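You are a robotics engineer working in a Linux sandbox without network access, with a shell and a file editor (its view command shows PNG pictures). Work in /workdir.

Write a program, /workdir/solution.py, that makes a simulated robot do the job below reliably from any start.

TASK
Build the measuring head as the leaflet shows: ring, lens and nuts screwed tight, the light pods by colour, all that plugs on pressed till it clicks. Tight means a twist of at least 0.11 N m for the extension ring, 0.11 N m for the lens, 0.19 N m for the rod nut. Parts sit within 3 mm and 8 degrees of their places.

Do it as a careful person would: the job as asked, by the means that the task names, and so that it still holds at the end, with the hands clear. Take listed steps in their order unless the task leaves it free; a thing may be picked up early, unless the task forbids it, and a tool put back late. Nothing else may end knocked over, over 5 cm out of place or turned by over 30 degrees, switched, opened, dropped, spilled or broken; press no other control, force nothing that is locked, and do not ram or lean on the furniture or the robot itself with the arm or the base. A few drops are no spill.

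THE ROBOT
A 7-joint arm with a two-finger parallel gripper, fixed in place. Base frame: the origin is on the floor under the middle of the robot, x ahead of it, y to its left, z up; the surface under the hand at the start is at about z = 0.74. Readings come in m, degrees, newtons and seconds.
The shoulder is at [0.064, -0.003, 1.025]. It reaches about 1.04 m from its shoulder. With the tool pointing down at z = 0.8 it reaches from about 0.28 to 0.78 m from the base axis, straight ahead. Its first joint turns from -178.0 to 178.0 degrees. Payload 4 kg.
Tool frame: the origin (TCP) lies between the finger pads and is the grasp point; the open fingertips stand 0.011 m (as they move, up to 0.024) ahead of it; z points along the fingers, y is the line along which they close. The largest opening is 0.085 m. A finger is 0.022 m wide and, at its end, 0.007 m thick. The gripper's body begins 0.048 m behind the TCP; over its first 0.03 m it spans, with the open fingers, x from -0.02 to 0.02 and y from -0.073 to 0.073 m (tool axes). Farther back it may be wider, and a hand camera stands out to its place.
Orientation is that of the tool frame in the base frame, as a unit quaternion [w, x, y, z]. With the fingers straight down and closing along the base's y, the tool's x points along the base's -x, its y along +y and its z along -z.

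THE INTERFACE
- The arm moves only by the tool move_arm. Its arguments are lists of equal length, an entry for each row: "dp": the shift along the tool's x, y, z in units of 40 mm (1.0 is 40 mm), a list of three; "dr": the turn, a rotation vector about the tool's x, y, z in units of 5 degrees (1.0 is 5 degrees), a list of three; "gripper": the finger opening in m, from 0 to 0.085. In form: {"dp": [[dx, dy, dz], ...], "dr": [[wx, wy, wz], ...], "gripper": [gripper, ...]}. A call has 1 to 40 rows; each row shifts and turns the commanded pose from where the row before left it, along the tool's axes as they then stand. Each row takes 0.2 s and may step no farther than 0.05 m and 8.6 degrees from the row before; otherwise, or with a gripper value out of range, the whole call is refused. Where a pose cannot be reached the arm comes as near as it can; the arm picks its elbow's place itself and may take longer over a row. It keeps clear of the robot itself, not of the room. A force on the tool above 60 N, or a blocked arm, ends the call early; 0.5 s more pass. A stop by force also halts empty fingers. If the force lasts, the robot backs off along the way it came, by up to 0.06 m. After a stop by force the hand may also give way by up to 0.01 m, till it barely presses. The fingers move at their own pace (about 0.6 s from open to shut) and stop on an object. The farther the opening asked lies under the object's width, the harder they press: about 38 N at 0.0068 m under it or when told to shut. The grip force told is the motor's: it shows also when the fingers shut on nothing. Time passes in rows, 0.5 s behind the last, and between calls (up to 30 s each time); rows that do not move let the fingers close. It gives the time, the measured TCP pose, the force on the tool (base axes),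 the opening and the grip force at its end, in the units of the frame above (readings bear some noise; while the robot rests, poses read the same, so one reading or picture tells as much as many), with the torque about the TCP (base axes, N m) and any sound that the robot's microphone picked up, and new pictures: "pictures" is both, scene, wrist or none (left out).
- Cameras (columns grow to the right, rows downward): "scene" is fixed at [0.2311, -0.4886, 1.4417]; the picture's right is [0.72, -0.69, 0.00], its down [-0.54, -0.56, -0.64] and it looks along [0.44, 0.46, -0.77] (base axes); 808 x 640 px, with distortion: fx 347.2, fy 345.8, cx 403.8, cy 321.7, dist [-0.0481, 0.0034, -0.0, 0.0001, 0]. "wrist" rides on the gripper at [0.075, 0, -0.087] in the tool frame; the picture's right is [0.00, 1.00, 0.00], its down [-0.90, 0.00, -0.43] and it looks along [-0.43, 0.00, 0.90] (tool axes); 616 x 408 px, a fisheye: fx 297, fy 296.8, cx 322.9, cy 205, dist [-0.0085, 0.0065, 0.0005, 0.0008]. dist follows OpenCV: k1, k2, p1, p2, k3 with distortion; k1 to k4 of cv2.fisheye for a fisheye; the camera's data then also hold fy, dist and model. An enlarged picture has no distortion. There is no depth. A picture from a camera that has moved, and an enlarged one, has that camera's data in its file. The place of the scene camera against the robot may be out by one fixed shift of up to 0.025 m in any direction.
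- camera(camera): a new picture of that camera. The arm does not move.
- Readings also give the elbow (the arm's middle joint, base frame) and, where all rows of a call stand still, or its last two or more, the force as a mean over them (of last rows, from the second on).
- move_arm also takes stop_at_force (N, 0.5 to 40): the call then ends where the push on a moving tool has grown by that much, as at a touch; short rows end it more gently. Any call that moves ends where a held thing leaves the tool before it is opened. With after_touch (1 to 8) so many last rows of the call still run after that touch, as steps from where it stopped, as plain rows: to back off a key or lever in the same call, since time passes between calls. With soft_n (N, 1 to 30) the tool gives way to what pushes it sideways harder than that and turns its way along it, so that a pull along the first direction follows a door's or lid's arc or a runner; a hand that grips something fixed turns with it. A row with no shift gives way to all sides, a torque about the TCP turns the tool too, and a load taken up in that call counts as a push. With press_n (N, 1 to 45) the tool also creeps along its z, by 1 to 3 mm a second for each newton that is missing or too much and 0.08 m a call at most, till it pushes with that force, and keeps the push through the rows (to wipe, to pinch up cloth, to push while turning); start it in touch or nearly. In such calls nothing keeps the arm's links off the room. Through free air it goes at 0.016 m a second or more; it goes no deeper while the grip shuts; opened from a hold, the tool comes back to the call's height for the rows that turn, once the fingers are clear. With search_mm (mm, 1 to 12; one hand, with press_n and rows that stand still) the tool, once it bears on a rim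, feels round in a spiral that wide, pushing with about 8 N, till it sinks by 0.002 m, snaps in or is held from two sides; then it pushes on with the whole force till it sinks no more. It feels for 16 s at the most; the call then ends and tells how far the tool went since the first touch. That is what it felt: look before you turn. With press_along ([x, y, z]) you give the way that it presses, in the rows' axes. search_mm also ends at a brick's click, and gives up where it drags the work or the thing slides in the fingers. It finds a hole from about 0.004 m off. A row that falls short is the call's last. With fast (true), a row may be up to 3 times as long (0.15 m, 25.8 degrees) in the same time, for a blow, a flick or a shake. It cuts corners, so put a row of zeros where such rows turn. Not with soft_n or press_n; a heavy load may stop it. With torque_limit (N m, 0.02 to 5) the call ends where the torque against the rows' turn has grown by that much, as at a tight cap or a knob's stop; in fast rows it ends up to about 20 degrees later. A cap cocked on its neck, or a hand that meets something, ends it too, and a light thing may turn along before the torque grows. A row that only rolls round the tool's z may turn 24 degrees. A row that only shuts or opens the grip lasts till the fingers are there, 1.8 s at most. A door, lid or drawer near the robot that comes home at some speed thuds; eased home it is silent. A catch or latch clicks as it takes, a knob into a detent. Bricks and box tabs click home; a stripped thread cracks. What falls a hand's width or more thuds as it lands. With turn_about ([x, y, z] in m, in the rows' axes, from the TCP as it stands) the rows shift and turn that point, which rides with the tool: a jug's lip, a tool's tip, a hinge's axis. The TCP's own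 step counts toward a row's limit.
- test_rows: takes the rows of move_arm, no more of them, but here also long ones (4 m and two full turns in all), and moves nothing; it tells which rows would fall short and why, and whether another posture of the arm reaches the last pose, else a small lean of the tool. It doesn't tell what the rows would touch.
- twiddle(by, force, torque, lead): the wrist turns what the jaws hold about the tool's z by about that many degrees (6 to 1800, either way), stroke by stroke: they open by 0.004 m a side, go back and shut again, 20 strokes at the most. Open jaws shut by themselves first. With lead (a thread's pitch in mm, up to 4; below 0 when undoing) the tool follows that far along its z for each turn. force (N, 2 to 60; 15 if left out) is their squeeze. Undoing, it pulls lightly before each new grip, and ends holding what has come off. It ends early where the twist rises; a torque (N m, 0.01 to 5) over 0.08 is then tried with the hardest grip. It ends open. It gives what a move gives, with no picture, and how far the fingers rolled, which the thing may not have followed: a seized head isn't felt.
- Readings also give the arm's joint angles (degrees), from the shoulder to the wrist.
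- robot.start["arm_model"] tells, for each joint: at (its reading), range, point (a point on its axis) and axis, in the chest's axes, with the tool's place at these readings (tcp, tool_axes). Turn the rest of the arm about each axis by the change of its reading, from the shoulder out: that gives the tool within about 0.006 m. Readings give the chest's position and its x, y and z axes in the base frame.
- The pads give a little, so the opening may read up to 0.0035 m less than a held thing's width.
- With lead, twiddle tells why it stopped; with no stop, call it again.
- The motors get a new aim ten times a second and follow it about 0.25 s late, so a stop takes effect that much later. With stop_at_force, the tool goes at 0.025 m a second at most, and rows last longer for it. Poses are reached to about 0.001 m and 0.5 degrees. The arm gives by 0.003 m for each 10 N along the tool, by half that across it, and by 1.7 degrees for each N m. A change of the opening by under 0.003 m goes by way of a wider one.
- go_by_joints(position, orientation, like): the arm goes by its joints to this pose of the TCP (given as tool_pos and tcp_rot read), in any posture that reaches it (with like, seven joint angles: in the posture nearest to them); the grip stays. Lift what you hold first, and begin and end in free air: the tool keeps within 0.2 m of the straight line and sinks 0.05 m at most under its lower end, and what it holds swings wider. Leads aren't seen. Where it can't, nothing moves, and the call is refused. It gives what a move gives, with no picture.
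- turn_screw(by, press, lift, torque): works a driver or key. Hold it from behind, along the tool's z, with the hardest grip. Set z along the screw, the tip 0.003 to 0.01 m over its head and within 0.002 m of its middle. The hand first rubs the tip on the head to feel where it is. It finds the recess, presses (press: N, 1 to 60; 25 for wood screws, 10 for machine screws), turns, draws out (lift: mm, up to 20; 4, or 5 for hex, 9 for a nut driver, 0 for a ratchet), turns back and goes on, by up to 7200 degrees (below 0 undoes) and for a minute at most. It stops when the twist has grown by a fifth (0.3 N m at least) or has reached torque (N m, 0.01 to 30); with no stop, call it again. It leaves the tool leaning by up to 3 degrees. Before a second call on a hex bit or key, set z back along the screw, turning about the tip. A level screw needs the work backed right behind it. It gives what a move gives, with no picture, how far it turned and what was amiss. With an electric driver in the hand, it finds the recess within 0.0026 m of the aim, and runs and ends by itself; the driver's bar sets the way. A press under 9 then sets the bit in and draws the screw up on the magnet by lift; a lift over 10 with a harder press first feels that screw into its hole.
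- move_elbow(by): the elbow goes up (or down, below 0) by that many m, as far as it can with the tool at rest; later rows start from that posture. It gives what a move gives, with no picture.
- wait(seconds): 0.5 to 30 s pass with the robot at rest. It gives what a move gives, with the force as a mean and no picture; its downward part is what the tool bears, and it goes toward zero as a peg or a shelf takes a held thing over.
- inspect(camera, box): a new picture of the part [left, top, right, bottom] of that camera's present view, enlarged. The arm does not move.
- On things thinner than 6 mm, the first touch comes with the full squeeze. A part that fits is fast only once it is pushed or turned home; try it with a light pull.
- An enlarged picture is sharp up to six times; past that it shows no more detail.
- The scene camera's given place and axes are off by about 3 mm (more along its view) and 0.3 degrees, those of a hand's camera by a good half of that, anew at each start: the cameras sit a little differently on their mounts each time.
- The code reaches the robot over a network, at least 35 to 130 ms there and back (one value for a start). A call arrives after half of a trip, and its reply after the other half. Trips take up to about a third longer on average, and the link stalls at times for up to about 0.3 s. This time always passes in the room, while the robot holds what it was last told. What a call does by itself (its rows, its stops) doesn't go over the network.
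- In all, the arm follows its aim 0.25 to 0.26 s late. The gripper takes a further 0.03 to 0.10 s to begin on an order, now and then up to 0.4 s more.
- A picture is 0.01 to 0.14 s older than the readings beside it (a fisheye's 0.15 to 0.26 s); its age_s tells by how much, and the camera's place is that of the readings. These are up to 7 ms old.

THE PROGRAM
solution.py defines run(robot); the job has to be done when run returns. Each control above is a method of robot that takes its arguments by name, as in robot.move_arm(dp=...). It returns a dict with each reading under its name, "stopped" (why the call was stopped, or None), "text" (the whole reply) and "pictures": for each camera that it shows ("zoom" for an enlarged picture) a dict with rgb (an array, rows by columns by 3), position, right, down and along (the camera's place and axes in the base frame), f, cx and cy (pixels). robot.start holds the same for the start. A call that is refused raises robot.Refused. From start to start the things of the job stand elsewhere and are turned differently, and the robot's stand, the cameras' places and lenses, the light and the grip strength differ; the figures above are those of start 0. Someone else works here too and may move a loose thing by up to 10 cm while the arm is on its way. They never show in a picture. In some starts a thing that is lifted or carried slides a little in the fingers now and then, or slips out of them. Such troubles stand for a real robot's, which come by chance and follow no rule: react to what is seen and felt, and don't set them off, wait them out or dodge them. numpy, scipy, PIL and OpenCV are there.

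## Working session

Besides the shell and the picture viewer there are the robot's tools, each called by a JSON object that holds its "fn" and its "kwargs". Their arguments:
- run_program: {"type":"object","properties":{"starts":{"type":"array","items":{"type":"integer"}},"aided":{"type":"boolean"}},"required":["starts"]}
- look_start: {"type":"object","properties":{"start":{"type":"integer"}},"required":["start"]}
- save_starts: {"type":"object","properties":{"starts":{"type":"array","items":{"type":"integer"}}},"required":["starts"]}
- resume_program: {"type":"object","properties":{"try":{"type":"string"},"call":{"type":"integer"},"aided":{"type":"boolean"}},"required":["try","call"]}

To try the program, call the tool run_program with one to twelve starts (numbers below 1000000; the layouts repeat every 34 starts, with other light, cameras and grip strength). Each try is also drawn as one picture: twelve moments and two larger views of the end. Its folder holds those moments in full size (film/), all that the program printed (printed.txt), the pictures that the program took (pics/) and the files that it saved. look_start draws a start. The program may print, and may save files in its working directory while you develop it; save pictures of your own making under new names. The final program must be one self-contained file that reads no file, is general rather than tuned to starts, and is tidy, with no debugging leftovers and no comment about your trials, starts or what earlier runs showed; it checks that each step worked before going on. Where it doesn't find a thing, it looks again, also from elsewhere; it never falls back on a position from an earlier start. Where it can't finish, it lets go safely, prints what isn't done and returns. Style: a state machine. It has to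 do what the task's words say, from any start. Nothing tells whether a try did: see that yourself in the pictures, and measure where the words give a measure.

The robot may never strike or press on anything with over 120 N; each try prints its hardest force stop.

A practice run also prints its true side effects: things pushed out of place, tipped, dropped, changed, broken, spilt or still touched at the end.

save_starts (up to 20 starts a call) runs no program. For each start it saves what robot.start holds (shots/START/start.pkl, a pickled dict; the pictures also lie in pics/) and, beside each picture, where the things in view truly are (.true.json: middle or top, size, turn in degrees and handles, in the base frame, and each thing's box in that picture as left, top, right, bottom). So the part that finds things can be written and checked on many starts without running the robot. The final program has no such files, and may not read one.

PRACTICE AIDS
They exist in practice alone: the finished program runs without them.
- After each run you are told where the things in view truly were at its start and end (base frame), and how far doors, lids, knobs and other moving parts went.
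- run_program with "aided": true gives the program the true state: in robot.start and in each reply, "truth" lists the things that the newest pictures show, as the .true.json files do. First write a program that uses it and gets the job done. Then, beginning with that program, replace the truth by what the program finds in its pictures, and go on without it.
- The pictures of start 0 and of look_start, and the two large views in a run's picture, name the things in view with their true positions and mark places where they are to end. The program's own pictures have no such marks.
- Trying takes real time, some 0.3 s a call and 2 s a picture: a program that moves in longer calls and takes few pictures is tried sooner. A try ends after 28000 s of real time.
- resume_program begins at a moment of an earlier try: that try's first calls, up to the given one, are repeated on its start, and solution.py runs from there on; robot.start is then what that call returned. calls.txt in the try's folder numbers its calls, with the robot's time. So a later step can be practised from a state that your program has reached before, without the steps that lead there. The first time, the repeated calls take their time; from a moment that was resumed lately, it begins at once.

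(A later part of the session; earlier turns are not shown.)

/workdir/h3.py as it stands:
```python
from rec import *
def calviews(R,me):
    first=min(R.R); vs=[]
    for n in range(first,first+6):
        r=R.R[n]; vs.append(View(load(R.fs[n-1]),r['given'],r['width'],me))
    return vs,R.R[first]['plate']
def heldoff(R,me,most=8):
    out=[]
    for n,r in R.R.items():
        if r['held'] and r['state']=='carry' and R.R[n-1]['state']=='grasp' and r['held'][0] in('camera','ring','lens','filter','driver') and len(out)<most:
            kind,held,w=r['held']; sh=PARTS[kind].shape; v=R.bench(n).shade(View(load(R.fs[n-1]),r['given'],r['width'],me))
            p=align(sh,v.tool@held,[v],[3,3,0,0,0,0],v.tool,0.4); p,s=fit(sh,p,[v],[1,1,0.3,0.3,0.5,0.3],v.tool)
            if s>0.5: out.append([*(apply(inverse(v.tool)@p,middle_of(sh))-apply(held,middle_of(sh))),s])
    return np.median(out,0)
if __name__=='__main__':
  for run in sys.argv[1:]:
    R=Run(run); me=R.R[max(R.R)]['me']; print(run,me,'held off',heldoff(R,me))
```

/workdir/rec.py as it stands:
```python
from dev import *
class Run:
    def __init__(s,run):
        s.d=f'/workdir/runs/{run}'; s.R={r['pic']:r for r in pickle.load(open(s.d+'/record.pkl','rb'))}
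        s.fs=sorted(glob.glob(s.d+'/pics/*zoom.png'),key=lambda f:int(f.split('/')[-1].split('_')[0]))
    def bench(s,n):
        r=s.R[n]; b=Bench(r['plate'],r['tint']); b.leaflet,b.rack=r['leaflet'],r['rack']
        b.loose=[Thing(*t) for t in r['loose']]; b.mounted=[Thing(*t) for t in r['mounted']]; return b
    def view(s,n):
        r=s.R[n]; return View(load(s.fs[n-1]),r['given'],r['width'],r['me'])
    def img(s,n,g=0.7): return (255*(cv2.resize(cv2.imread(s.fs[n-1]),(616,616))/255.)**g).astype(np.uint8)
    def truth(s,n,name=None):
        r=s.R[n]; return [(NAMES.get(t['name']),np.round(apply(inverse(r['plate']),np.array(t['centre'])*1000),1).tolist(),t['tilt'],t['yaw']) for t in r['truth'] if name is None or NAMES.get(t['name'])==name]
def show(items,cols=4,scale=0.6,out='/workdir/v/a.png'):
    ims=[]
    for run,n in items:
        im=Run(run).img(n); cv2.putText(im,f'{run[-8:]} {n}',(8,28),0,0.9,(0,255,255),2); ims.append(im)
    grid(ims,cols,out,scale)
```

```bash
cd /workdir && cat src/f_arm.py src/c_hand.py src/b_parts.py
```

```text
# ---------------------------------------------------------------- moving the arm

CALM = 4  # rows at rest after which a picture, which is older than the readings, shows the same pose


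class Stopped(Exception):
    """A move that was meant to be free ended early."""


def between(start, end, share):
    pose = start @ turn(*share * rotation_vector(inverse(start) @ end))
    pose[:3, 3] = start[:3, 3] + share * (end[:3, 3] - start[:3, 3])
    return pose


def apart(one, other):
    """The distance and the angle between two poses."""
    change = inverse(one) @ other
    return np.linalg.norm(change[:3, 3]), np.linalg.norm(rotation_vector(change))


def curve(*stations):
    """Poses, each a row's step from the last, through stations given in polar form."""
    poses = []
    for start, end in zip(stations, stations[1:]):
        change = np.subtract(end, start)
        length = np.linalg.norm([np.radians(change[0]) * max(start[1], end[1]), *change[1:3]])
        count = int(np.ceil(max(length / 40, (abs(change[0] + change[3]) + np.linalg.norm(change[4:])) / 8)))
        poses += [within_reach(from_polar(*(start + change * (k + 1) / count))) for k in range(count)]
    return poses


class Arm:
    """Moves to poses in the base frame, and takes pictures of given places."""

    def __init__(self, robot):
        self.robot = robot
        self.lens = robot.start["pictures"].get("wrist") or robot.camera(camera="wrist")["pictures"]["wrist"]
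        self.mount_error = np.zeros(6)
        self.camera_offsets = []
        self.grip = 1000 * min(robot.start["width"], 0.085)
        self.clicked = False
        self.note(robot.start)

    def note(self, reply):
        """Takes in a reply. Tells why the call was stopped, or None."""
        w, x, y, z = reply["tcp_rot"]
        self.pose = shift(*np.asarray(reply["tool_pos"]) * 1000)
        self.pose[:3, :3] = Rotation.from_quat([x, y, z, w]).as_matrix()
        self.width, self.squeeze, self.joints = 1000 * reply["width"], reply["gripper_force"], reply["joint angles"]
        self.clicked |= any(sound in str(reply.get("heard")) for sound in ("snap", "click"))
        return reply["stopped"]

    @property
    def station(self):
        """The pose in polar form, with the roll counted the way that the wrist has turned."""
        station = polar(self.pose)
        station[3] = self.joints[6] + wrap(station[3] - self.joints[6])
        return station

    def move(self, *waypoints, step=45.0, rest=0, **options):
        """Goes through the waypoints on straight lines. Tells why it was stopped, or None."""
        poses = [self.pose]
        for goal in waypoints:
            start = poses[-1]
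            count = int(np.ceil(max(*np.divide(apart(start, goal), (step, 8.4)), 1e-9)))
            poses += [between(start, goal, (k + 1) / count) for k in range(count)]
        moves = [inverse(a) @ b for a, b in zip(poses, poses[1:])] + [np.eye(4)] * rest
        for first in range(0, len(moves), 40):
            rows = moves[first:first + 40]
            stopped = self.note(self.robot.move_arm(
                dp=[np.round(row[:3, 3] / 40, 7).tolist() for row in rows],
                dr=[np.round(rotation_vector(row) / 5, 7).tolist() for row in rows],
                gripper=[float(self.grip) / 1000] * len(rows), **options))
            if stopped:
                return stopped
        return None

    def go(self, *waypoints, **options):
        """A move that has to run to its end."""
        stopped = self.move(*waypoints, **options)
        if stopped:
            raise Stopped(stopped)

    def settle(self, goal, within, degrees=1.0):
        """Corrects what the readings show to be left of the way to a pose in free air."""
        for _ in range(6):
            left, angle = apart(self.pose, goal)
            if gap(self.pose, goal) < within and left < within + 0.7 and angle < degrees:
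                break
            self.go(between(self.pose, goal, 0.7 if left < 3 else 0.9), rest=1)

    def lower(self, goal, rest=0):
        """Goes down slowly, and no farther than to a light touch."""
        self.go(goal, step=20, rest=rest, stop_at_force=6)

    def press(self, force, rows=5, **options):
        """Pushes straight down with this force, or pulls up if it is below 0."""
        way = -np.sign(force) * self.pose[2, :3]
        return self.move(rest=rows, press_n=abs(float(force)), press_along=way.tolist(), **options)

        self.grip = float(np.clip(opening, 0, WIDEST))
        self.move(rest=1)

    def twist(self, torque):
        """Rolls slowly on, with the hardest grip, and opens again. Tells whether the twist rose to this torque."""
        opening = self.grip
        self.set_grip(0)
        stopped = self.move(*(self.pose @ turn(z=angle) for angle in range(3, 61, 3)), torque_limit=torque)
        self.set_grip(opening)
        return "torque" in str(stopped)

    def twiddle(self, by, torque, lead):
        stopped = self.note(self.robot.twiddle(by=by, force=15, torque=torque, lead=lead))
        self.grip = min(self.width, WIDEST) if self.squeeze < 3 else 0.0
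        return stopped

    def unfold(self):
        """Rises clear of the bench and brings the elbow up."""
        angle, away, z = polar(self.pose)[:3]
        self.go(within_reach(shift(z=max(0.0, 1110 - z)) @ self.pose))
        for away, roll in ((420, 90), (300, 90), (300, 0), (420, -90)):
            if self.joints[1] > -10 and abs(self.joints[2]) < 75:
                break
            goal = from_polar(angle, away, 1110, roll)
            x, y, z, w = Rotation.from_matrix(goal[:3, :3]).as_quat().tolist()
            try:
                self.note(self.robot.go_by_joints(position=(goal[:3, 3] / 1000).tolist(), orientation=[w, x, y, z],
                                                  like=[float(angle), 10, 0, 85, 0, 85, roll]))
            except self.robot.Refused:
                self.go(*curve(self.station, polar(goal)))

    def look(self, point, size):
        """An enlarged picture that takes in about this many mm round a point."""
        seen = apply(inverse(self.pose @ MOUNT), point)
        aside = np.hypot(*seen[:2]) + 1e-9
        angle = np.arctan2(aside, seen[2])
        bent = angle * np.polyval([*self.lens["dist"][::-1], 1.0], angle ** 2)
        middle = np.array([self.lens["cx"], self.lens["cy"]]) + self.lens["f"] * bent * seen[:2] / aside
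        half = max(45.0, self.lens["f"] * np.arctan2(size / 2, np.linalg.norm(seen)))
        limit = np.array(self.lens["rgb"].shape[1::-1])
        middle = np.clip(middle, 10, limit - 10)
        box = [*np.maximum(middle - half, 0), *np.minimum(middle + half, limit)]
        picture = self.robot.inspect(camera="wrist", box=[int(v) for v in box])["pictures"]["zoom"]
        camera = camera_pose(picture)
        self.camera_offsets.append((camera @ inverse(MOUNT) - self.pose)[:3, 3])
        return View(picture, shift(*-np.median(self.camera_offsets, 0)) @ camera, self.width, self.mount_error)


# ---------------------------------------------------------------- the hand and its reach

WIDEST = 85.0
DOWN = turn(x=180)
MOUNT = shift(75, 0, -88) @ turn(y=-25.5) @ turn(z=90)
SHOULDER = np.array([60.0, 0.0, 1025.0])
UPPER_ARM, FOREARM, WRIST = 420.0, 314.0, np.array([0.0, 0.0, -309.5])
NEAREST, FARTHEST = 255.0, 714.0


def fingertip(opening):
    """How far the fingertips stand ahead of the TCP."""
    return np.sqrt(57.5 ** 2 - (opening / 2 - 5.5) ** 2) - 33


@lru_cache(maxsize=200)
def hand_shape(opening):
    """Boxes that enclose the hand, in the tool frame: the two pads first, the hand camera's housing last."""
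    tip, inner = fingertip(opening), opening / 2
    elbow = 66 + max(0.0, inner - 20) / 2
    finger = ((22, inner, inner + 8, tip - 38, tip), (15, inner, inner + 15, tip - 42, tip - 5),
              (30, inner + 2, inner + 35, tip - 60, tip - 38), (36, 0, inner + 18, -85, tip - 50),
              (28, inner + 15, (inner + 35 + elbow) / 2, -70, tip - 50), (28, 20, elbow, -97, tip - 72))
    return (*(Block(depth, far - near, z0, z1, y=side * (near + far) / 2)
              for depth, near, far, z0, z1 in finger for side in (-1, 1)),
            Block(40, 86, -100, -51), Block(78, 78, -170, -100), Block(96, 96, -360, -170),
            Block(24, 36, -123, -84, x=-44), Block(50, 92, -172, -133, x=57), Block(70, 36, -128, -84, x=68))


def pad_shape(opening):
    """The two pads as the hand camera sees them: each a facing on a backing, whose rounded end looks shorter."""
    tip = fingertip(opening) + 0.25
    return tuple(Block(21.9, far - near, tip - 37.3, tip - short, y=side * (opening + near + far) / 2)
                 for near, far, short in ((0, 1.6, 0), (1.6, 6.65, 3.4)) for side in (-1, 1))


def azimuth(point):
    return np.degrees(np.arctan2(point[1] - SHOULDER[1], point[0] - SHOULDER[0]))


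def radius(point):
    return float(np.hypot(*(point[:2] - SHOULDER[:2])))


def tilt_of(tool):
    return 180 - lean_of(tool)


def polar(tool):
    """A tool's pose as azimuth, radius, height, roll against the azimuth, and tilt about two level axes."""
    axis = np.cross([0, 0, -1], tool[:3, 2])
    tilt = axis / (np.linalg.norm(axis) + 1e-12) * tilt_of(tool)
    angle = azimuth(tool[:3, 3])
    roll = wrap(yaw_of(turn(*-tilt) @ tool) - angle)
    return np.array([angle, radius(tool[:3, 3]), tool[2, 3], roll, *apply(turn(z=-angle), tilt)[:2]])


def from_polar(angle, away, z, roll=0.0, sideways=0.0, inward=0.0):
    return shift(*SHOULDER[:2], z) @ turn(z=angle) @ shift(away) @ turn(sideways, inward) @ turn(z=roll) @ DOWN


def within_reach(tool):
    """The tool's pose, drawn in or pushed out on its level as far as the arm's length needs."""
    wrist = apply(tool, WRIST)
    near, far = (np.sqrt(max(0.0, span ** 2 - (wrist[2] - SHOULDER[2]) ** 2)) for span in (NEAREST, FARTHEST))
    return shift(*heading(azimuth(wrist)) * (np.clip(radius(wrist), near, far) - radius(wrist))) @ tool


def reachable(tool):
    """Whether the arm, with its elbow up, takes this pose well inside the stops of its joints."""
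    line = apply(tool, WRIST) - SHOULDER
    span = np.linalg.norm(line)
    if not NEAREST <= span <= FARTHEST:
        return False
    along, across = line / span, heading(azimuth(line + SHOULDER) + 90)
    rise = np.arccos((UPPER_ARM ** 2 + span ** 2 - FOREARM ** 2) / (2 * UPPER_ARM * span))
    forearm = (line - UPPER_ARM * (np.cos(rise) * along + np.sin(rise) * np.cross(along, across))) / FOREARM
    hinge = np.cross(forearm, tool[:3, 2])
    bend = np.degrees(np.arctan2(np.linalg.norm(hinge), forearm @ tool[:3, 2]))
    hinge /= np.linalg.norm(hinge) + 1e-9
    return 15 < bend < 110 and hinge @ across > 0 and hinge @ tool[:3, 1] < 0.8 and abs(polar(tool)[3]) < 146


# ---------------------------------------------------------------- the things of the job

PLATE_TOP, BRIDGE_SEAT, BRIDGE_TOP = 12.0, 82.0, 92.0
RODS = ((-82.0, 8.0), (82.0, 8.0))
LASER_PINS = ((-52.0, -46.0), (52.0, -46.0))
POD_PINS = ((-33.0, -17.0), (33.0, -17.0), (33.0, 17.0), (-33.0, 17.0))
RACK_PINS = (-69.0, -23.0, 23.0, 69.0)
POD_COLOURS = {"white": "grey", "blue": "blue", "green": "green", "red": "red"}

# The base plate is bolted to the bench. Its frame lies under the camera's header, x along the rods, y to the back.
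BENCH = Block(1200, 690, -40, 0, y=107)
WALL = 440.0
PLATE_SLAB = (Block(216, 112, 0, PLATE_TOP, "grey", y=-12),)
PLATE_TABS = tuple(piece for x in (-120, 120) for piece in (Block(24, 20, 0, 4, x=x, y=-12), Disc(4, 4, 7, "", x, -12)))
PLATE_FITTINGS = (Block(15.66, 15.66, PLATE_TOP, 16.9, "black"), Block(25.66, 6.7, PLATE_TOP, 16.9, "black", y=-46),
                  *(Disc(3.4, PLATE_TOP, 20, "gold", x, y) for x, y in LASER_PINS),
                  *(Disc(3.8, PLATE_TOP, 98.6, "", x, y) for x, y in RODS))
PLATE = PLATE_SLAB + PLATE_TABS + PLATE_FITTINGS
RACK_SLAB = (Block(183, 44, 0, 10, "grey"),)
RACK = RACK_SLAB + tuple(Disc(3, 10, 19, "", x) for x in RACK_PINS)
# The leaflet's frame lies on its lower edge; leant back, its y runs up the sheet.
LEAFLET = Block(421, 297, -3, 0, y=148.5)
LEAFLET_LEAN = turn(x=61.4)
LEAFLET_STAND = Block(421, 220, 0, 0, y=110)

UPRIGHT, ON_SIDE, ON_END, UPSIDE_DOWN = np.eye(4), turn(x=90), turn(y=90), turn(x=180)


@dataclass(frozen=True)
class Part:
    """A kind of part: how it looks, how it is held and how it is joined."""
    shape: tuple
    key: str  # the colour by which it is spotted
    body: object  # the piece that the pads close on
    floor: float  # the fingertips stay this high above its foot
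    joint: str  # plug, screw or slide
    entry: float  # this high above its seat it is just free
    period: int = 0  # the turn after which it fits again; 0 for a round part
    count: int = 1
    twist: float = 0.0  # N m that count as tight
    lead: float = 0.0


def pod(colour):
    return Part((Disc(8.9, 0, 8, colour), Disc(8.9, 8, 14.2, colour), Disc(6.5, 15.5, 15.5, "grey"),
                 Disc(5.5, 15.5, 15.5, "grey"), Disc(3.5, 0, 0)), colour, Disc(8.85, 0, 14), 3.0, "plug", 7.0)


PARTS = {
    "camera": Part((Block(35.8, 35.8, 0, 24, "blue"), Disc(15.7, 24, 30, "grey"), Disc(13.4, 30, 30, "blue"),
                    Block(17, 17, 0, 0)), "blue", Block(36, 36, 0, 24), 5.0, "plug", 7.0, period=90),
    "ring": Part((Disc(12.6, 0, 4, "gold"), Disc(15.7, 4, 16, "gold"), Disc(13.4, 16, 16), Disc(10, 0, 0)),
                 "gold", Disc(15.7, 4, 16), 6.5, "screw", 4.0, twist=0.11, lead=1.0),
    "lens": Part((Disc(12.6, 0, 4.5), Disc(15.9, 4.5, 16.8, "black"), Disc(15.9, 16.8, 18.1),
                  Disc(15.9, 18.1, 30.4, "black"), Disc(12.9, 30.4, 35.4, "black"), Disc(10.5, 37, 37)),
                 "black", Disc(15.8, 4.5, 30), 11.0, "screw", 4.0, twist=0.11, lead=1.0),
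    "filter": Part((Disc(15.65, 0, 11, "grey"), Disc(13.15, 11, 11, "purple"), Disc(13.15, 0, 0, "purple")),
                   "purple", Disc(15.65, 0, 11), 2.5, "plug", 6.5),
    "driver": Part((Block(43.8, 19.8, 0, 12, "green"), *(Block(1.7, 15.8, 12, 18, x=5 * k) for k in range(-3, 4)),
                    Block(27, 8, 0, 0)), "green", Block(44, 20, 0, 12), 3.0, "plug", 7.0, period=180),
    "laser": Part((Disc(6.9, 0, 16, "black"), Disc(6.9, 16, 25, "gold"), Disc(6.9, 25, 31, "black"),
                   Disc(6.7, 31, 41, "gold"), Disc(6.9, 10.5, 10.5, "black"), Disc(2.5, 41.6, 41.6)),
                  "gold", Disc(7, 0, 41), 18.0, "plug", 10.0, count=2),
    "tube": Part((Disc(7.75, 0, 70, "grey"), Disc(4.9, 70, 70), Disc(4.9, 0, 0)),
                 "grey", Disc(8, 0, 70), 46.0, "slide", 88.0, count=2),
    "bridge": Part((Block(191.8, 57.6, 0, 10, "black"), Disc(19, 10, 10), Disc(19, 0, 0),
                    *(Disc(4.65, z, z, "", x, y) for x, y in RODS for z in (0, 10)),
                    *(Block(40, 8, 10, 10, "gold", x, -23) for x in (-72, 72)),
                    *(Disc(r, 10, 10, "", x, y) for r in (11.6, 6.8) for x, y in POD_PINS),
                    *(Disc(2.9, 10, 16, "", x, y) for x, y in POD_PINS)),
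                   "black", Block(192, 58, 0, 10), 1.8, "slide", 18.0, period=360),
    "nut": Part((Disc(8, 0, 3, "red"), Disc(12.75, 3, 14.5, "red"), Disc(4.4, 14.5, 14.5), Disc(4.4, 0, 0)),
                "red", Disc(12.75, 3, 14.5), 3.5, "screw", 8.0, count=2, twist=0.19, lead=1.15),
    **{name + " pod": pod(colour) for name, colour in POD_COLOURS.items()},
}

# The steps of the leaflet up to the pods, whose seats are read off the bridge: part and seat in the plate's frame.
STEPS = (("camera", shift(z=PLATE_TOP)), ("ring", shift(z=38)), ("lens", shift(z=50)), ("filter", shift(z=81)),
         ("driver", shift(0, -46, PLATE_TOP)), *(("laser", shift(x, y, PLATE_TOP)) for x, y in LASER_PINS),
         *(("tube", shift(x, y, PLATE_TOP)) for x, y in RODS), ("bridge", shift(z=BRIDGE_SEAT)),
         *(("nut", shift(x, y, BRIDGE_TOP)) for x, y in RODS))


@dataclass(eq=False)
class Thing:
    kind: str
    pose: np.ndarray
    score: float = 1.0
    examined: bool = False  # whether it has been measured from several sides

    @property
    def part(self):
        return PARTS[self.kind]

    @property
    def middle(self):
        return apply(self.pose, middle_of(self.part.shape))

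    @property
    def lying(self):
        return 45 < lean_of(self.pose) < 135

    @property
    def has_yaw(self):
        return bool(self.part.period) or self.lying


def resting(shape, rest, yaw, point):
    """The pose in which a shape, laid as rest says, has its middle over a point and its underside on its level."""
    pose = turn(z=yaw) @ rest
    middle, corners = apply(pose, middle_of(shape)), apply(pose, bounds(shape).corners())
    return shift(point[0] - middle[0], point[1] - middle[1], point[2] - corners[:, 2].min()) @ pose


def rests_of(part):
    """The ways in which a part can rest, each with the turn after which it looks the same."""
    rests = [(UPRIGHT, part.period), (UPSIDE_DOWN, part.period)]
    if part.period < 360:
        rests.append((ON_SIDE, 360))
    if part.period == 180:
        rests.append((ON_END, 360))
    return rests
```

```bash
cd /workdir && cat src/a_geometry.py src/d_vision.py
```

```text
"""Builds the measuring head of the leaflet.

Lengths are in mm and angles in degrees. A pose is a 4x4 matrix. A part's own frame has its origin in the middle of
its underside, with z up. All measuring is done with the hand camera, by fitting the known shapes to enlarged pictures.
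"""
from dataclasses import dataclass, replace
from functools import lru_cache, reduce
from itertools import product

import cv2
import numpy as np
from scipy.optimize import least_squares, linear_sum_assignment
from scipy.spatial import cKDTree
from scipy.spatial.transform import Rotation

TABLE = 740.0


# ---------------------------------------------------------------- poses

def shift(x=0.0, y=0.0, z=0.0):
    pose = np.eye(4)
    pose[:3, 3] = x, y, z
    return pose


def turn(x=0.0, y=0.0, z=0.0):
    """The turn by this rotation vector."""
    pose = np.eye(4)
    pose[:3, :3] = Rotation.from_rotvec([x, y, z], degrees=True).as_matrix()
    return pose


def nudge(step):
    return shift(*step[:3]) @ turn(*step[3:])


def inverse(pose):
    return np.linalg.inv(pose)


def apply(pose, points):
    return np.asarray(points, float) @ pose[:3, :3].T + pose[:3, 3]


def rotation_vector(pose):
    return Rotation.from_matrix(pose[:3, :3]).as_rotvec(degrees=True)


def wrap(angle, period=360.0):
    return (angle + period / 2) % period - period / 2


def yaw_of(pose):
    return np.degrees(np.arctan2(pose[1, 0], pose[0, 0]))


def lean_of(pose):
    """The angle between a pose's z axis and the upward direction."""
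    return np.degrees(np.arccos(np.clip(pose[2, 2], -1, 1)))


def standing(x, y, z, yaw=0.0):
    return shift(x, y, z) @ turn(z=yaw)


def gap(one, other):
    """The level distance between two poses."""
    return float(np.hypot(*(one[:2, 3] - other[:2, 3])))


def heading(angle):
    return np.array([np.cos(np.radians(angle)), np.sin(np.radians(angle)), 0.0])


# ---------------------------------------------------------------- shapes

@dataclass(frozen=True)
class Disc:
    """An upright cylinder. One without height is a round mark on a face."""
    r: float
    z0: float
    z1: float
    colour: str = ""
    x: float = 0.0
    y: float = 0.0

    def corners(self):
        return Block(2 * self.r, 2 * self.r, self.z0, self.z1, x=self.x, y=self.y).corners()

    def edges(self, eye, count):
        """Points on the rims and on the outline as seen from the eye, and the direction of the edge at each."""
        a = (np.arange(count) + 0.5) * 2 * np.pi / count
        ring = np.stack([self.x + self.r * np.cos(a), self.y + self.r * np.sin(a), 0 * a], 1)
        along = np.stack([-np.sin(a), np.cos(a), 0 * a], 1)
        points, ways = [ring + [0, 0, self.z1]], [along]
        if self.z1 > self.z0:
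            points.append(ring + [0, 0, self.z0])
            ways.append(along)
            away = np.hypot(eye[0] - self.x, eye[1] - self.y)
            rows = int(count * min(0.5, (self.z1 - self.z0) / (6 * self.r + 20)))
            for side in (-1, 1):
                b = np.arctan2(eye[1] - self.y, eye[0] - self.x) + side * np.arccos(min(1.0, self.r / away))
                z = self.z0 + (self.z1 - self.z0) * (np.arange(rows) + 0.5) / max(rows, 1)
                points.append(np.stack([0 * z + self.x + self.r * np.cos(b), 0 * z + self.y + self.r * np.sin(b), z], 1))
                ways.append(np.tile([0.0, 0.0, 1.0], (rows, 1)))
        return np.vstack(points), np.vstack(ways)

    def span(self, start, way, inset):
        """Where the lines start + t * way enter and leave the solid."""
        p, d = start[..., :2] - [self.x, self.y], way[..., :2]
        a, b = (d * d).sum(-1) + 1e-12, (p * d).sum(-1)
        square = b * b - a * ((p * p).sum(-1) - (self.r - inset) ** 2)
        root = np.sqrt(np.maximum(square, 0))
        low, high = slab(start[..., 2], way[..., 2], self.z0 + inset, self.z1 - inset)
        return np.maximum(low, (-b - root) / a), np.where(square > 0, np.minimum(high, (root - b) / a), -np.inf)

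    def distance(self, points):
        """How far the points lie outside the solid; below 0 inside."""
        return outside([np.hypot(points[..., 0] - self.x, points[..., 1] - self.y) - self.r,
                        np.maximum(self.z0 - points[..., 2], points[..., 2] - self.z1)])

    def skin(self, pitch):
        a = np.linspace(0, 2 * np.pi, int(2 * np.pi * self.r / pitch) + 4, endpoint=False)
        return np.array([[self.x + self.r * np.cos(b), self.y + self.r * np.sin(b), z]
                         for z in np.linspace(self.z0, self.z1, int((self.z1 - self.z0) / pitch) + 2) for b in a]
                        + [[self.x, self.y, self.z1]])


@dataclass(frozen=True)
class Block:
    """A box. One without height is a rectangular mark on a face."""
    length: float
    width: float
    z0: float
    z1: float
    colour: str = ""
    x: float = 0.0
    y: float = 0.0

    def corners(self):
        return np.array([[self.x + i * self.length / 2, self.y + j * self.width / 2, z]
                         for z in (self.z1, self.z0) for i, j in ((-1, -1), (1, -1), (1, 1), (-1, 1))])

    def edges(self, eye, count):
        corners = self.corners()
        pairs = [(k, (k + 1) % 4) for k in range(4)]
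        if self.z1 > self.z0:
            pairs += [(4 + k, 4 + (k + 1) % 4) for k in range(4)] + [(k, k + 4) for k in range(4)]
        points, ways = [], []
        for i, j in pairs:
            line = corners[j] - corners[i]
            size = np.linalg.norm(line)
            rows = int(count * min(0.5, size / 80))
            points.append(corners[i] + line * (0.06 + 0.88 * (np.arange(rows)[:, None] + 0.5) / max(rows, 1)))
            ways.append(np.tile(line / size, (rows, 1)))
        return np.vstack(points), np.vstack(ways)

    def span(self, start, way, inset):
        limits = ((self.x - self.length / 2, self.x + self.length / 2),
                  (self.y - self.width / 2, self.y + self.width / 2), (self.z0, self.z1))
        spans = [slab(start[..., k], way[..., k], a + inset, b - inset) for k, (a, b) in enumerate(limits)]
        return reduce(np.maximum, [s[0] for s in spans]), reduce(np.minimum, [s[1] for s in spans])

    def distance(self, points):
        return outside([np.abs(points[..., 0] - self.x) - self.length / 2, np.abs(points[..., 1] - self.y) - self.width / 2,
                        np.maximum(self.z0 - points[..., 2], points[..., 2] - self.z1)])

    def skin(self, pitch):
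        axes = [np.linspace(a, b, int((b - a) / pitch) + 2) for a, b in zip(self.corners()[4], self.corners()[2])]
        grid = np.stack(np.meshgrid(*axes, indexing="ij"), -1)
        outer = np.ones(grid.shape[:3], bool)
        outer[1:-1, 1:-1, 1:-1] = False
        return grid[outer]


def outside(excesses):
    return np.sqrt(sum(np.maximum(e, 0) ** 2 for e in excesses)) + np.minimum(reduce(np.maximum, excesses), 0)


def slab(start, way, low, high):
    way = np.where(np.abs(way) < 1e-12, 1e-12, way)
    a, b = (low - start) / way, (high - start) / way
    return np.minimum(a, b), np.maximum(a, b)


def solids(shape):
    return [s for s in shape if s.z1 > s.z0]


@lru_cache(maxsize=500)
def bounds(shape, grow=0.0):
    """The box round a shape."""
    corners = np.vstack([solid.corners() for solid in shape])
    low, high = corners.min(0) - grow, corners.max(0) + grow
    return Block(*(high - low)[:2], low[2], high[2], "", *(high + low)[:2] / 2)


def middle_of(shape):
    return bounds(shape).corners().mean(0)


def radius_of(shape):
    box = bounds(shape)
    return max(box.length, box.width, box.z1 - box.z0) / 2


@lru_cache(maxsize=100)
def skin_of(shape, pitch=4.0):
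    """Points all over a shape."""
    return np.vstack([solid.skin(pitch) for solid in solids(shape)])


@lru_cache(maxsize=500)
def corners_of(shape):
    return np.vstack([solid.corners() for solid in shape])


def lowest(shape, pose):
    return apply(pose, corners_of(shape))[:, 2].min()


def highest(shape, pose):
    return apply(pose, corners_of(shape))[:, 2].max()


def over(top, pose, points):
    """How far the points lie outside the outline of a flat top; below 0 inside."""
    return replace(top, z0=-np.inf, z1=np.inf).distance(apply(inverse(pose), points))


def hidden(points, eye, shape, inset=0.3):
    """Which of the points the shape hides from the eye."""
    result = np.zeros(len(points), bool)
    for solid in solids(shape):
        if solid.z1 - solid.z0 > 2 * inset:
            enter, leave = solid.span(points, eye - points, inset)
            result |= (enter < leave) & (leave > 0) & (enter < 1)
    return result


# ---------------------------------------------------------------- pictures and edge fitting

def camera_pose(picture):
    pose = shift(*np.asarray(picture["position"]) * 1000)
    pose[:3, :3] = Rotation.from_matrix(np.stack([picture[k] for k in ("right", "down", "along")], 1)).as_matrix()
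    return pose


class View:
    """An undistorted picture of the hand camera, with the camera's pose and what is known to block its sight."""
    COARSE = 3

    def __init__(self, picture, camera, opening, mount_error):
        self.rgb, self.f = picture["rgb"], picture["f"]
        self.middle = np.array([picture["cx"], picture["cy"]])
        self.given = camera
        self.pose = camera @ nudge(mount_error)
        self.tool = camera @ inverse(MOUNT)
        self.cover = np.full([size // self.COARSE + 1 for size in self.rgb.shape[:2]], np.inf)
        self.blind(hand_shape(opening)[:13], self.tool, 0.3)
        self.maps = None

    @property
    def eye(self):
        return self.pose[:3, 3]

    def project(self, points, pose=None):
        pose = self.pose if pose is None else pose
        seen = (points - pose[:3, 3]) @ pose[:3, :3]
        return self.middle + self.f * seen[..., :2] / np.maximum(seen[..., 2:], 1.0)

    def rays(self, pixels):
        flat = (np.asarray(pixels, float) - self.middle) / self.f
        return np.concatenate([flat, np.ones(flat.shape[:-1] + (1,))], -1) @ self.pose[:3, :3].T

    def on_level(self, pixels, z):
        """Where the rays of these pixels meet the level z."""
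        rays = self.rays(pixels)
        return self.eye + rays * (z - self.eye[2]) / np.minimum(rays[..., 2:], -1e-3)

    def depth(self, points):
        return (points - self.eye) @ self.pose[:3, 2]

    def inside(self, pixels, margin=3):
        return ((pixels >= margin) & (pixels <= np.array(self.rgb.shape[1::-1]) - 1 - margin)).all(-1)

    def cast(self, shape, pose, pixels, grow=0.0):
        """For each pixel the depth at which it meets the shape, and the number of the piece met (else -1)."""
        back = inverse(pose)
        eye, ways = apply(back, self.eye), self.rays(pixels) @ back[:3, :3].T
        depth, piece = np.full(ways.shape[:-1], np.inf), np.full(ways.shape[:-1], -1)
        for number, solid in enumerate(shape):
            enter, leave = solid.span(eye, ways, -grow - 0.01 * (number + 1))
            nearer = (enter < leave) & (enter > 0) & (enter < depth)
            depth[nearer], piece[nearer] = enter[nearer], number
        return depth, piece

    def window(self, shape, pose, grow=0.0):
        """The corners of the picture's part that the shape takes up."""
        pixels = self.project(apply(pose, bounds(tuple(shape), grow).corners()))
        return pixels.min(0), pixels.max(0)

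    def blind(self, shape, pose, grow=0.5):
        """Notes that the shape hides what is behind it."""
        for solid in solids(shape):
            low, high = (np.clip(corner / self.COARSE + k, 0, self.cover.shape[::-1]).astype(int)
                         for corner, k in zip(self.window([solid], pose, grow), (0, 2)))
            if (high > low).all():
                pixels = np.stack(np.meshgrid(*map(np.arange, low, high)), -1) * self.COARSE
                part = self.cover[low[1]:high[1], low[0]:high[0]]
                np.minimum(part, self.cast([solid], pose, pixels, grow)[0], out=part)

    def shows(self, points):
        """Which points lie in the picture with nothing known in front of them."""
        pixels = self.project(points)
        return self.inside(pixels) & (self.depth(points) < lookup(self.cover, pixels / self.COARSE))

    def open_to(self, pixels, z, admits):
        """Which pixels look freely at admitted points of the level z."""
        points = self.on_level(pixels, z)
        return admits(points) & (self.depth(points) < lookup(self.cover, pixels / self.COARSE))

    def scale(self, point):
        """Pixels per mm at a point."""
        return self.f / max(20.0, self.depth(point))

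    def slopes(self, blur):
        return gradient_products(self, 2 ** (round(2 * np.log2(max(blur, 1.0))) / 2))


@lru_cache(maxsize=6)
def smoothed(view, blur):
    """A view's picture, blurred, with its noise made about even over all brightnesses."""
    return cv2.GaussianBlur(np.sqrt(view.rgb.astype(np.float32) + 10), (0, 0), blur)


@lru_cache(maxsize=9)
def gradient_products(view, blur):
    """The products of the colour gradients (uu, uv, vv), scaled so that a step gives about its height."""
    du, dv = (cv2.Sobel(smoothed(view, blur), cv2.CV_32F, k, 1 - k, scale=np.hypot(blur, 1.2) / 3.2) for k in (1, 0))
    return np.stack([(a * b) @ np.ones(3, np.float32) for a, b in ((du, du), (du, dv), (dv, dv))], 2)


def facing_edges(shape, pose, view, count):
    """Points on the edges that face the camera, and their directions, in the shape's frame."""
    eye = apply(inverse(pose), view.eye)
    points, ways = (np.vstack(found) for found in zip(*(s.edges(eye, count) for s in shape)))
    keep = ~hidden(points, eye, shape)
    return points[keep], ways[keep]


def visible_edges(shape, pose, view, count=40):
    """Those of the facing edges that the view shows."""
    points, ways = facing_edges(shape, pose, view, count)
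    keep = view.shows(apply(pose, points))
    return points[keep], ways[keep]


def normals(view, points, ways):
    along = view.project(points + 0.1 * ways) - view.project(points)
    return along[..., ::-1] * [1, -1] / (np.linalg.norm(along, axis=-1, keepdims=True) + 1e-9)


def lookup(image, pixels):
    u, v = (np.clip(np.rint(pixels[..., k]), 0, image.shape[1 - k] - 1).astype(int) for k in (0, 1))
    return image[v, u]


def place(poses, points):
    """The points under each of many poses."""
    return points @ poses[:, :3, :3].transpose(0, 2, 1) + poses[:, None, :3, 3]


def edge_scores(view, slopes, poses, points, ways):
    """For each pose and point, from 0 to 1: how well the picture has an edge along that of the shape."""
    world = place(poses, points)
    across = normals(view, world, ways @ poses[:, :3, :3].transpose(0, 2, 1))
    g = lookup(slopes, view.project(world))
    square = g[..., 0] * across[..., 0] ** 2 + 2 * g[..., 1] * across.prod(-1) + g[..., 2] * across[..., 1] ** 2
    strength = np.sqrt(np.maximum(square, 0))
    straight = square / (g[..., 0] + g[..., 2] + 1e-3)
    return straight ** 2 * strength / (strength + 1.5)


def steps_within(ranges, pitches):
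    """A grid of small moves (three shifts, three turns), as poses."""
    axes = [np.linspace(-r, r, 2 * int(np.ceil(r / p)) + 1) if r else [0.0] for r, p in zip(ranges, pitches)]
    grid = np.stack(np.meshgrid(*axes, indexing="ij"), -1).reshape(-1, 6)
    poses = np.tile(np.eye(4), (len(grid), 1, 1))
    poses[:, :3, 3] = grid[:, :3]
    poses[:, :3, :3] = Rotation.from_rotvec(grid[:, 3:], degrees=True).as_matrix()
    return poses


def align(shape, pose, views, ranges, axes=None, pitch=0.5):
    """The pose within these ranges at which the shape's edges meet those of the pictures best.

    The moves are taken along the axes of the pose `axes` and about its origin."""
    axes = pose if axes is None else axes
    swing = np.degrees(pitch / max(radius_of(shape), 15)) * 1.5
    poses = axes @ steps_within(ranges, [pitch] * 3 + [swing] * 3) @ inverse(axes) @ pose
    total = np.zeros(len(poses))
    for view in views:
        points, ways = visible_edges(shape, pose, view, 20)
        if len(points):
            slopes = view.slopes(0.5 * pitch * view.scale(pose[:3, 3]))
            total += np.concatenate([edge_scores(view, slopes, poses[k:k + 2000], points, ways).sum(1)
                                     for k in range(0, len(poses), 2000)])
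    return poses[np.argmax(total)]


def nearest_edges(view, pixels, across, reach):
    """How far along each normal the clearest edge lies, and how much it counts."""
    steps = np.arange(-reach - 1, reach + 1.01, 0.5)
    grid = (pixels[:, None] + steps[:, None] * across[:, None]).astype(np.float32)
    profile = cv2.remap(smoothed(view, 1.1), grid[..., 0], grid[..., 1], cv2.INTER_LINEAR, borderMode=cv2.BORDER_REPLICATE)
    strength = np.linalg.norm(profile[:, 2:] - profile[:, :-2], axis=2)
    before, here, after = strength[:, :-2], strength[:, 1:-1], strength[:, 2:]
    merit = np.where((here >= before) & (here >= after), here, 0) * np.exp(-(steps[2:-2] / reach) ** 2)
    rows, best = np.arange(len(pixels)), merit.argmax(1)
    a, b, c = before[rows, best], here[rows, best], after[rows, best]
    offset = steps[2:-2][best] + np.clip(0.25 * (a - c) / np.minimum(a - 2 * b + c, -1e-6), -0.5, 0.5)
    return offset, np.where(merit[rows, best] > 0, np.clip((b - 0.08) / 0.5, 0, 1), 0)


def fit(shape, pose, views, spread, axes=None):
    """Refines a pose by the edges in the views. Gives the pose and the share of the edges that were found.

    spread holds how far each of the six moves (along `axes`) is expected to go."""
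    axes = pose if axes is None else axes
    held, free = inverse(axes) @ pose, np.flatnonzero(spread)
    prior = np.diag(np.array(spread, float)[free] ** -2.0)
    state, share = np.zeros(6), 0.0
    for reach_mm in (0.9, 0.7, 0.5, 0.4, 0.3, 0.3):
        nudged = np.array([axes @ nudge(state + 1e-3 * np.eye(6)[k]) @ held for k in free])
        found = []
        for view in views:
            points, ways = visible_edges(shape, pose, view)
            if len(points):
                pixels = view.project(apply(pose, points))
                across = normals(view, apply(pose, points), ways @ pose[:3, :3].T)
                reach = max(2.0, round(2 * reach_mm * view.scale(pose[:3, 3])) / 2)
                slope = ((view.project(place(nudged, points)) - pixels) * across).sum(2).T / 1e-3
                found.append((slope, *nearest_edges(view, pixels, across, reach), np.full(len(points), 0.4 * reach)))
        if not found:
            return pose, 0.0
        slope, offset, weight, width = map(np.concatenate, zip(*found))
        step = np.zeros(len(free))
        for _ in range(6):
            trust = weight / (1 + ((offset - slope @ step) / width) ** 2) / width ** 2 / 10
            step = np.linalg.solve(slope.T @ (slope * trust[:, None]) + prior,
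                                   slope.T @ (trust * offset) - prior @ state[free])
        state[free] += step
        pose = axes @ nudge(state) @ held
        share = float(np.mean((weight > 0.1) & (np.abs(offset - slope @ step) < 1.5 * width)))
    return pose, share
```

```bash
cd /workdir && cat fuzz.py fz.sh h10.py
```

```text
# fuzz of the state machine (vision stubbed, random troubles)
import sys,pickle,os,numpy as np,json
s=int(sys.argv[1]); seed=int(sys.argv[2]); K=float(sys.argv[3]) if len(sys.argv)>3 else 1
d=f'/tmp/fuzz/{s}_{seed}'; os.makedirs(d,exist_ok=True); sys.path.insert(0,'/workdir'); os.chdir(d)
import solution as S
from solution import *
G=np.random.default_rng(seed*100+s); P=lambda p:G.random()<p*K
PL=pickle.load(open('/workdir/plates.pkl','rb')); FX=pickle.load(open('/workdir/fix.pkl','rb'))
start=pickle.load(open(f'/workdir/shots/{s%34}/start.pkl','rb'))
class R:
    class Refused(Exception): pass
    def __init__(r):
        r.start=start; r.pose=Arm(r).pose; r.t=0; r.w=85; r.sq=0; r.empty=False
    def reply(r,**k):
        x,y,z,w=Rotation.from_matrix(r.pose[:3,:3]).as_quat()
        return {'stopped':None,'time':r.t,'tool_pos':r.pose[:3,3]/1000,'tcp_rot':[w,x,y,z],'width':r.w/1000,'gripper_force':r.sq,'joint angles':[0,10,0,80,0,80,polar(r.pose)[3]],'contact_force':[0,0,0],**k}
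    def move_arm(r,dp,dr,gripper,**o):
        json.dumps([dp,dr,gripper,o],allow_nan=False); J=S._J[0]; k={}
        assert 1<=len(dp)<=40 and all(0<=g<=0.085 for g in gripper)
        assert 1<=o.get('press_n',1)<=45
        n=len(dp); moving=np.abs(dp).sum()>0
        if moving and P(0.012): n=G.integers(1,n+1); k['stopped']='fuzz force'
        g=gripper[-1]*1000
        if g>0: r.empty=False
        elif r.sq==0 and P(0.06): r.empty=True
        if moving and J.bench and J.bench.held and not r.empty and P(0.02): n=G.integers(1,n+1); k['stopped']='fuzz left'; r.empty=True
        for p,q in list(zip(dp,dr))[:n]:
            assert np.linalg.norm(p)*40<=50 and np.linalg.norm(q)*5<=8.6
            r.pose=r.pose@nudge([*np.array(p)*40,*np.array(q)*5]); r.t+=max(0.2,np.linalg.norm(p)*40/25 if 'stop_at_force' in o else 0)
        r.t+=0.6
        if g==0 and r.sq==0: r.dw=8 if P(0.04) else 0
        r.w,r.sq=((0 if r.empty or not isinstance(J.task,Grasp) else J.task.width+r.dw),37) if g==0 else (g,0)
        if o.get('press_n',0)>2 and J.bench.held:
            down=(r.pose[:3,:3]@o['press_along'])[2]<0
            if not down: r.pose[2,3]+=15*(G.random()<0.4)
            elif J.goal is not None and not P(0.25) and S._N['state']!='drop_off':
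                r.pose[2,3]=(J.goal@inverse(J.task.held))[2,3]
                if o['press_n']>12: k['heard']='snap'
        if o.get('press_n',0)>24 and not J.bench.held and not P(0.4): k['heard']='snap'
        return r.reply(**k)
    def twiddle(r,**o):
        json.dumps(o); assert 6<=abs(o['by'])<=1800 and abs(o['lead'])<=4; r.w+=13; r.sq=0; r.t+=100
        return r.reply(stopped=None if P(0.3) else 'other' if P(0.15) else 'the twist rose to the torque')
    def inspect(r,camera,box):
        assert box[2]>box[0] and box[3]>box[1],box
        c=r.pose@MOUNT; return r.reply(pictures={'zoom':dict(rgb=np.full((120,120,3),99,np.uint8),f=80.,cx=60,cy=60,position=c[:3,3]/1000,right=c[:3,0],down=c[:3,1],along=c[:3,2])})
S.table_tint=lambda v:PL[s][1]; S.find_plate=lambda v:(0.1 if P(0.1) else 1,PL[s][0]); S.find_leaflet=lambda v,p:(1,FX[s][0])
S.calibrate=lambda p,v,m:(p,0.1 if P(0.1) else 1); S.measure_resting=lambda t,*v:(t.pose,0.2 if P(0.07) else 1)
def held(sh,h,v,w):
    if P(0.1):
        pads=shift(z=fingertip(w)-8); a=G.choice([0.3,1])
        h=pads@shift(G.normal()*3*a,0,G.normal()*2*a)@turn(y=G.normal()*15*a*a)@inverse(pads)@h; S.log('    FUZZ slide')
    return h,0.1 if P(0.03) else 1
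S.measure_held=held
S.measure_seated=lambda p,s,v:(s@shift(z=4*P(0.12)),0.1 if P(0.06) else 1)
S.pod_steps=lambda b,v:[] if P(0.3) else [(n+' pod',b@shift(x,y,10)) for n,(x,y) in zip(POD_COLOURS,POD_PINS)]
def place(b,kind,lean=0):
    part=PARTS[kind]; last=b.last_seen.get(kind,b.plate[:3,3])
    for i in range(300):
        p=last+G.normal(size=3)*(30+i/2); rests=rests_of(part)
        rest=rests[G.integers(len(rests))][0] if kind in b.fallen and kind!='bridge' else UPRIGHT
        p[2]=next((pose[2,3]+top.z1 for top,pose in b.supports() if over(top,pose,p)<0),0)
        t=Thing(kind,resting(part.shape,turn(x=lean)@rest,G.random()*360,p))
        if p[2] and 300<radius(p)<850 and b.has_room(t) and Room(b).clearance(part.shape,t.pose@shift(z=0),3)>-0.5: return t
def search(b,v):
    if not b.loose and not b.mounted and b.rack is None: b.rack=FX[s][1]; b.loose=[Thing(*t) for t in pickle.load(open(f'/workdir/b{s}.pkl','rb'))]
    for kind in b.missing():
        t=place(b,kind) if G.random()<0.5 else None
        if t: b.loose.append(t); S.log('    FUZZ found',kind,apply(inverse(b.plate),t.middle).round(),round(lean_of(t.pose)))
def refresh(b,v):
    b.prepare(v)
    if b.loose and P(0.02): b.forget(b.loose[G.integers(len(b.loose))])
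    b.search([v])
def identify(b,kind,point,views):
    t=place(b,kind,G.choice([0,0,15])) if G.random()<0.8 and kind in b.missing() else None
    if t: t.examined=True; b.loose.append(t); S.log('    FUZZ identified',kind,apply(inverse(b.plate),t.middle).round(),round(lean_of(t.pose)))
    else: b.refuted.append((kind,point))
Bench.search=search; Bench.refresh=refresh; Bench.identify=identify
Bench.lead=lambda b,k,v: b.last_seen.get(k) if G.random()<0.2 else None
S.run(R())
# sh fz.sh seed K starts...
seed=$1; k=$2; shift; shift
for s in "$@"; do echo $s $seed $(timeout 400 python fuzz.py $s $seed $k 2>&1 | tail -4) $(tail -n1 /tmp/fuzz/${s}_$seed/log.txt | cut -c1-60); done
from h3 import *
for run in [f.split('/')[-2] for f in sorted(glob.glob('/workdir/runs/02[67]*/record.pkl'))]:
    R=Run(run); me=np.zeros(6); vs,plate=calviews(R,me); r=R.R[15]; old=R.R[max(R.R)]; t=time.time()
    p,s=calibrate(plate,vs,View(load(R.fs[14]),r['given'],r['width'],me),r['width'],me); t=time.time()-t
    print(run,p[:2,3],'%.2f'%yaw_of(p),'old %.2f'%yaw_of(old['plate']),(p-old['plate'])[:2,3],'%.2f'%s,me,heldoff(R,me,4),'%.1f'%t)
```

```bash
cd /workdir && grep -ho "'heard': '[^']*'" runs/02*/log.txt | sort | uniq -c; grep -l "pop" runs/02*/log.txt; grep -h "twiddle" runs/027*/log.txt | cut -c1-260 | head -12; cat edit1.py | head -20; cat h3.py | head -30
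```

```text
      7 'heard': 'pop'
    298 'heard': 'snap'
      8 'heard': 'thud'
runs/021_start70/log.txt
runs/021_start73/log.txt
runs/024_start103/log.txt
runs/024_start107/log.txt
runs/024_start131/log.txt
runs/027_start174/log.txt
runs/027_start177/log.txt
  231 c105      twiddle {'by': 1800, 'force': 15, 'torque': 0.2, 'lead': 1.0} off [ 0.5 -0.3  1.3] F [-0.06, 0.0, -0.29] w 47.4 0.1 {'fingers rolled': 920.0, 'strokes': 6}
  258 c106      twiddle {'by': 1800, 'force': 15, 'torque': 0.2, 'lead': 1.0} off [ 0.3 -0.8  0.6] F [0.07, -0.12, -0.17] w 47.8 0.1 {'stopped': 'the twist at the wrist rose to the torque asked for', 'fingers rolled': 135.0, 'strokes': 3}
  350 c127      twiddle {'by': 1800, 'force': 15, 'torque': 0.2, 'lead': 1.0} off [ 0.2 -0.5  0.9] F [-0.13, -0.07, 0.27] w 47.0 0.1 {'fingers rolled': 910.0, 'strokes': 6}
  376 c128      twiddle {'by': 1800, 'force': 15, 'torque': 0.2, 'lead': 1.0} off [-0.3 -0.2  1.2] F [0.03, 0.02, 0.22] w 46.4 0.1 {'stopped': 'the twist at the wrist rose to the torque asked for', 'fingers rolled': 143.0, 'strokes': 3}
  722 c345      twiddle {'by': 1800, 'force': 15, 'torque': 0.28, 'lead': 1.15} off [-0.8 -0.9  5.7] F [-0.01, 0.01, -0.75] w 38.1 0.0 {'fingers rolled': 900.0, 'strokes': 6}
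  792 c346      twiddle {'by': 1800, 'force': 15, 'torque': 0.28, 'lead': 1.15} off [-0.6 -0.8  3.3] F [0.11, 0.03, -0.11] w 38.1 0.0 {'fingers rolled': 900.0, 'strokes': 6}
  841 c347      twiddle {'by': 1800, 'force': 15, 'torque': 0.28, 'lead': 1.15} off [-0.3 -1.   2.9] F [0.05, 0.03, 0.01] w 38.1 0.0 {'stopped': 'the twist at the wrist rose to the torque asked for', 'fingers rolled': 373.0, 'strokes': 5}
  952 c385      twiddle {'by': 1800, 'force': 15, 'torque': 0.28, 'lead': 1.15} off [ 0.1 -0.2  4.1] F [-0.11, -0.02, 0.23] w 38.4 0.1 {'fingers rolled': 890.0, 'strokes': 6}
 1023 c386      twiddle {'by': 1800, 'force': 15, 'torque': 0.28, 'lead': 1.15} off [-0.3 -0.3  0.4] F [0.17, -0.17, -0.04] w 37.9 0.0 {'fingers rolled': 900.0, 'strokes': 6}
 1071 c387      twiddle {'by': 1800, 'force': 15, 'torque': 0.28, 'lead': 1.15} off [ 0.3 -0.5 -0.3] F [-0.09, 0.23, 0.04] w 37.9 0.0 {'stopped': 'the twist at the wrist rose to the torque asked for', 'fingers rolled': 373.0, 'strokes': 5}
  330 c144      twiddle {'by': 1800, 'force': 15, 'torque': 0.2, 'lead': 1.0} off [-0.7 -0.1  1.2] F [-0.05, -0.1, -0.15] w 47.2 0.1 {'fingers rolled': 940.0, 'strokes': 6}
  355 c145      twiddle {'by': 1800, 'force': 15, 'torque': 0.2, 'lead': 1.0} off [-0.6 -0.2  1.2] F [0.0, 0.02, 0.12] w 47.2 0.0 {'stopped': 'the twist at the wrist rose to the torque asked for', 'fingers rolled': 143.0, 'strokes': 3}
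import re
def sub(f,a,b,n=1):
    s=open('src/'+f).read(); assert s.count(a)>=1,(f,a); assert n!=1 or s.count(a)==1,(f,a,s.count(a)); open('src/'+f,'w').write(s.replace(a,b))
if __name__=='__main__':
    sub('a_geometry.py','dataclass, field, replace','dataclass, replace')
    sub('b_parts.py','''    shape = Disc(8.85, 0, 14, colour), Disc(6.35, 15.3, 15.3, "grey"), Disc(5.6, 15.3, 15.3, "grey"), Disc(3.5, 0, 0)
    return Part(shape, colour, shape[0], 3.0, "plug", 7.0)''','''    return Part((Disc(8.9, 0, 8, colour), Disc(8.9, 8, 14.2, colour), Disc(6.5, 15.5, 15.5, "grey"),
                 Disc(5.5, 15.5, 15.5, "grey"), Disc(3.5, 0, 0)), colour, Disc(8.85, 0, 14), 3.0, "plug", 7.0)''')
    sub('b_parts.py','''Disc(15.9, 4.5, 30.4, "black"), Disc(12.9, 30.4, 35.4, "black"),
                  Disc(10.5, 37, 37)), "black",''','''Disc(15.9, 4.5, 16.8, "black"), Disc(15.9, 16.8, 18.1),
                  Disc(15.9, 18.1, 30.4, "black"), Disc(12.9, 30.4, 35.4, "black"), Disc(10.5, 37, 37)),
                 "black",''')
    sub('b_parts.py','''Disc(6.9, 31, 40.5, "gold"), Disc(5.5, 42, 42, "gold"), Disc(2.4, 42, 42)),''','''Disc(6.7, 31, 41, "gold"), Disc(6.9, 10.5, 10.5, "black"), Disc(2.5, 41.6, 41.6)),''')
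    sub('b_parts.py','''Part((Disc(12.75, 0, 14.5, "red"), Disc(4.35, 14.5, 14.5), Disc(4.35, 0, 0)),
                "red", Disc(12.75, 0, 14.5),''','''Part((Disc(8, 0, 3, "red"), Disc(12.75, 3, 14.5, "red"), Disc(4.4, 14.5, 14.5), Disc(4.4, 0, 0)),
                "red", Disc(12.75, 3, 14.5),''')
    sub('b_parts.py','''    score: float = 1.0

    @property
    def part''','''    score: float = 1.0
from rec import *
def calviews(R,me):
    first=min(R.R); vs=[]
    for n in range(first,first+6):
        r=R.R[n]; vs.append(View(load(R.fs[n-1]),r['given'],r['width'],me))
    return vs,R.R[first]['plate']
def heldoff(R,me,most=8):
    out=[]
    for n,r in R.R.items():
        if r['held'] and r['state']=='carry' and R.R[n-1]['state']=='grasp' and r['held'][0] in('camera','ring','lens','filter','driver') and len(out)<most:
            kind,held,w=r['held']; sh=PARTS[kind].shape; v=R.bench(n).shade(View(load(R.fs[n-1]),r['given'],r['width'],me))
            p=align(sh,v.tool@held,[v],[3,3,0,0,0,0],v.tool,0.4); p,s=fit(sh,p,[v],[1,1,0.3,0.3,0.5,0.3],v.tool)
            if s>0.5: out.append([*(apply(inverse(v.tool)@p,middle_of(sh))-apply(held,middle_of(sh))),s])
    return np.median(out,0)
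if __name__=='__main__':
  for run in sys.argv[1:]:
    R=Run(run); me=R.R[max(R.R)]['me']; print(run,me,'held off',heldoff(R,me))
```

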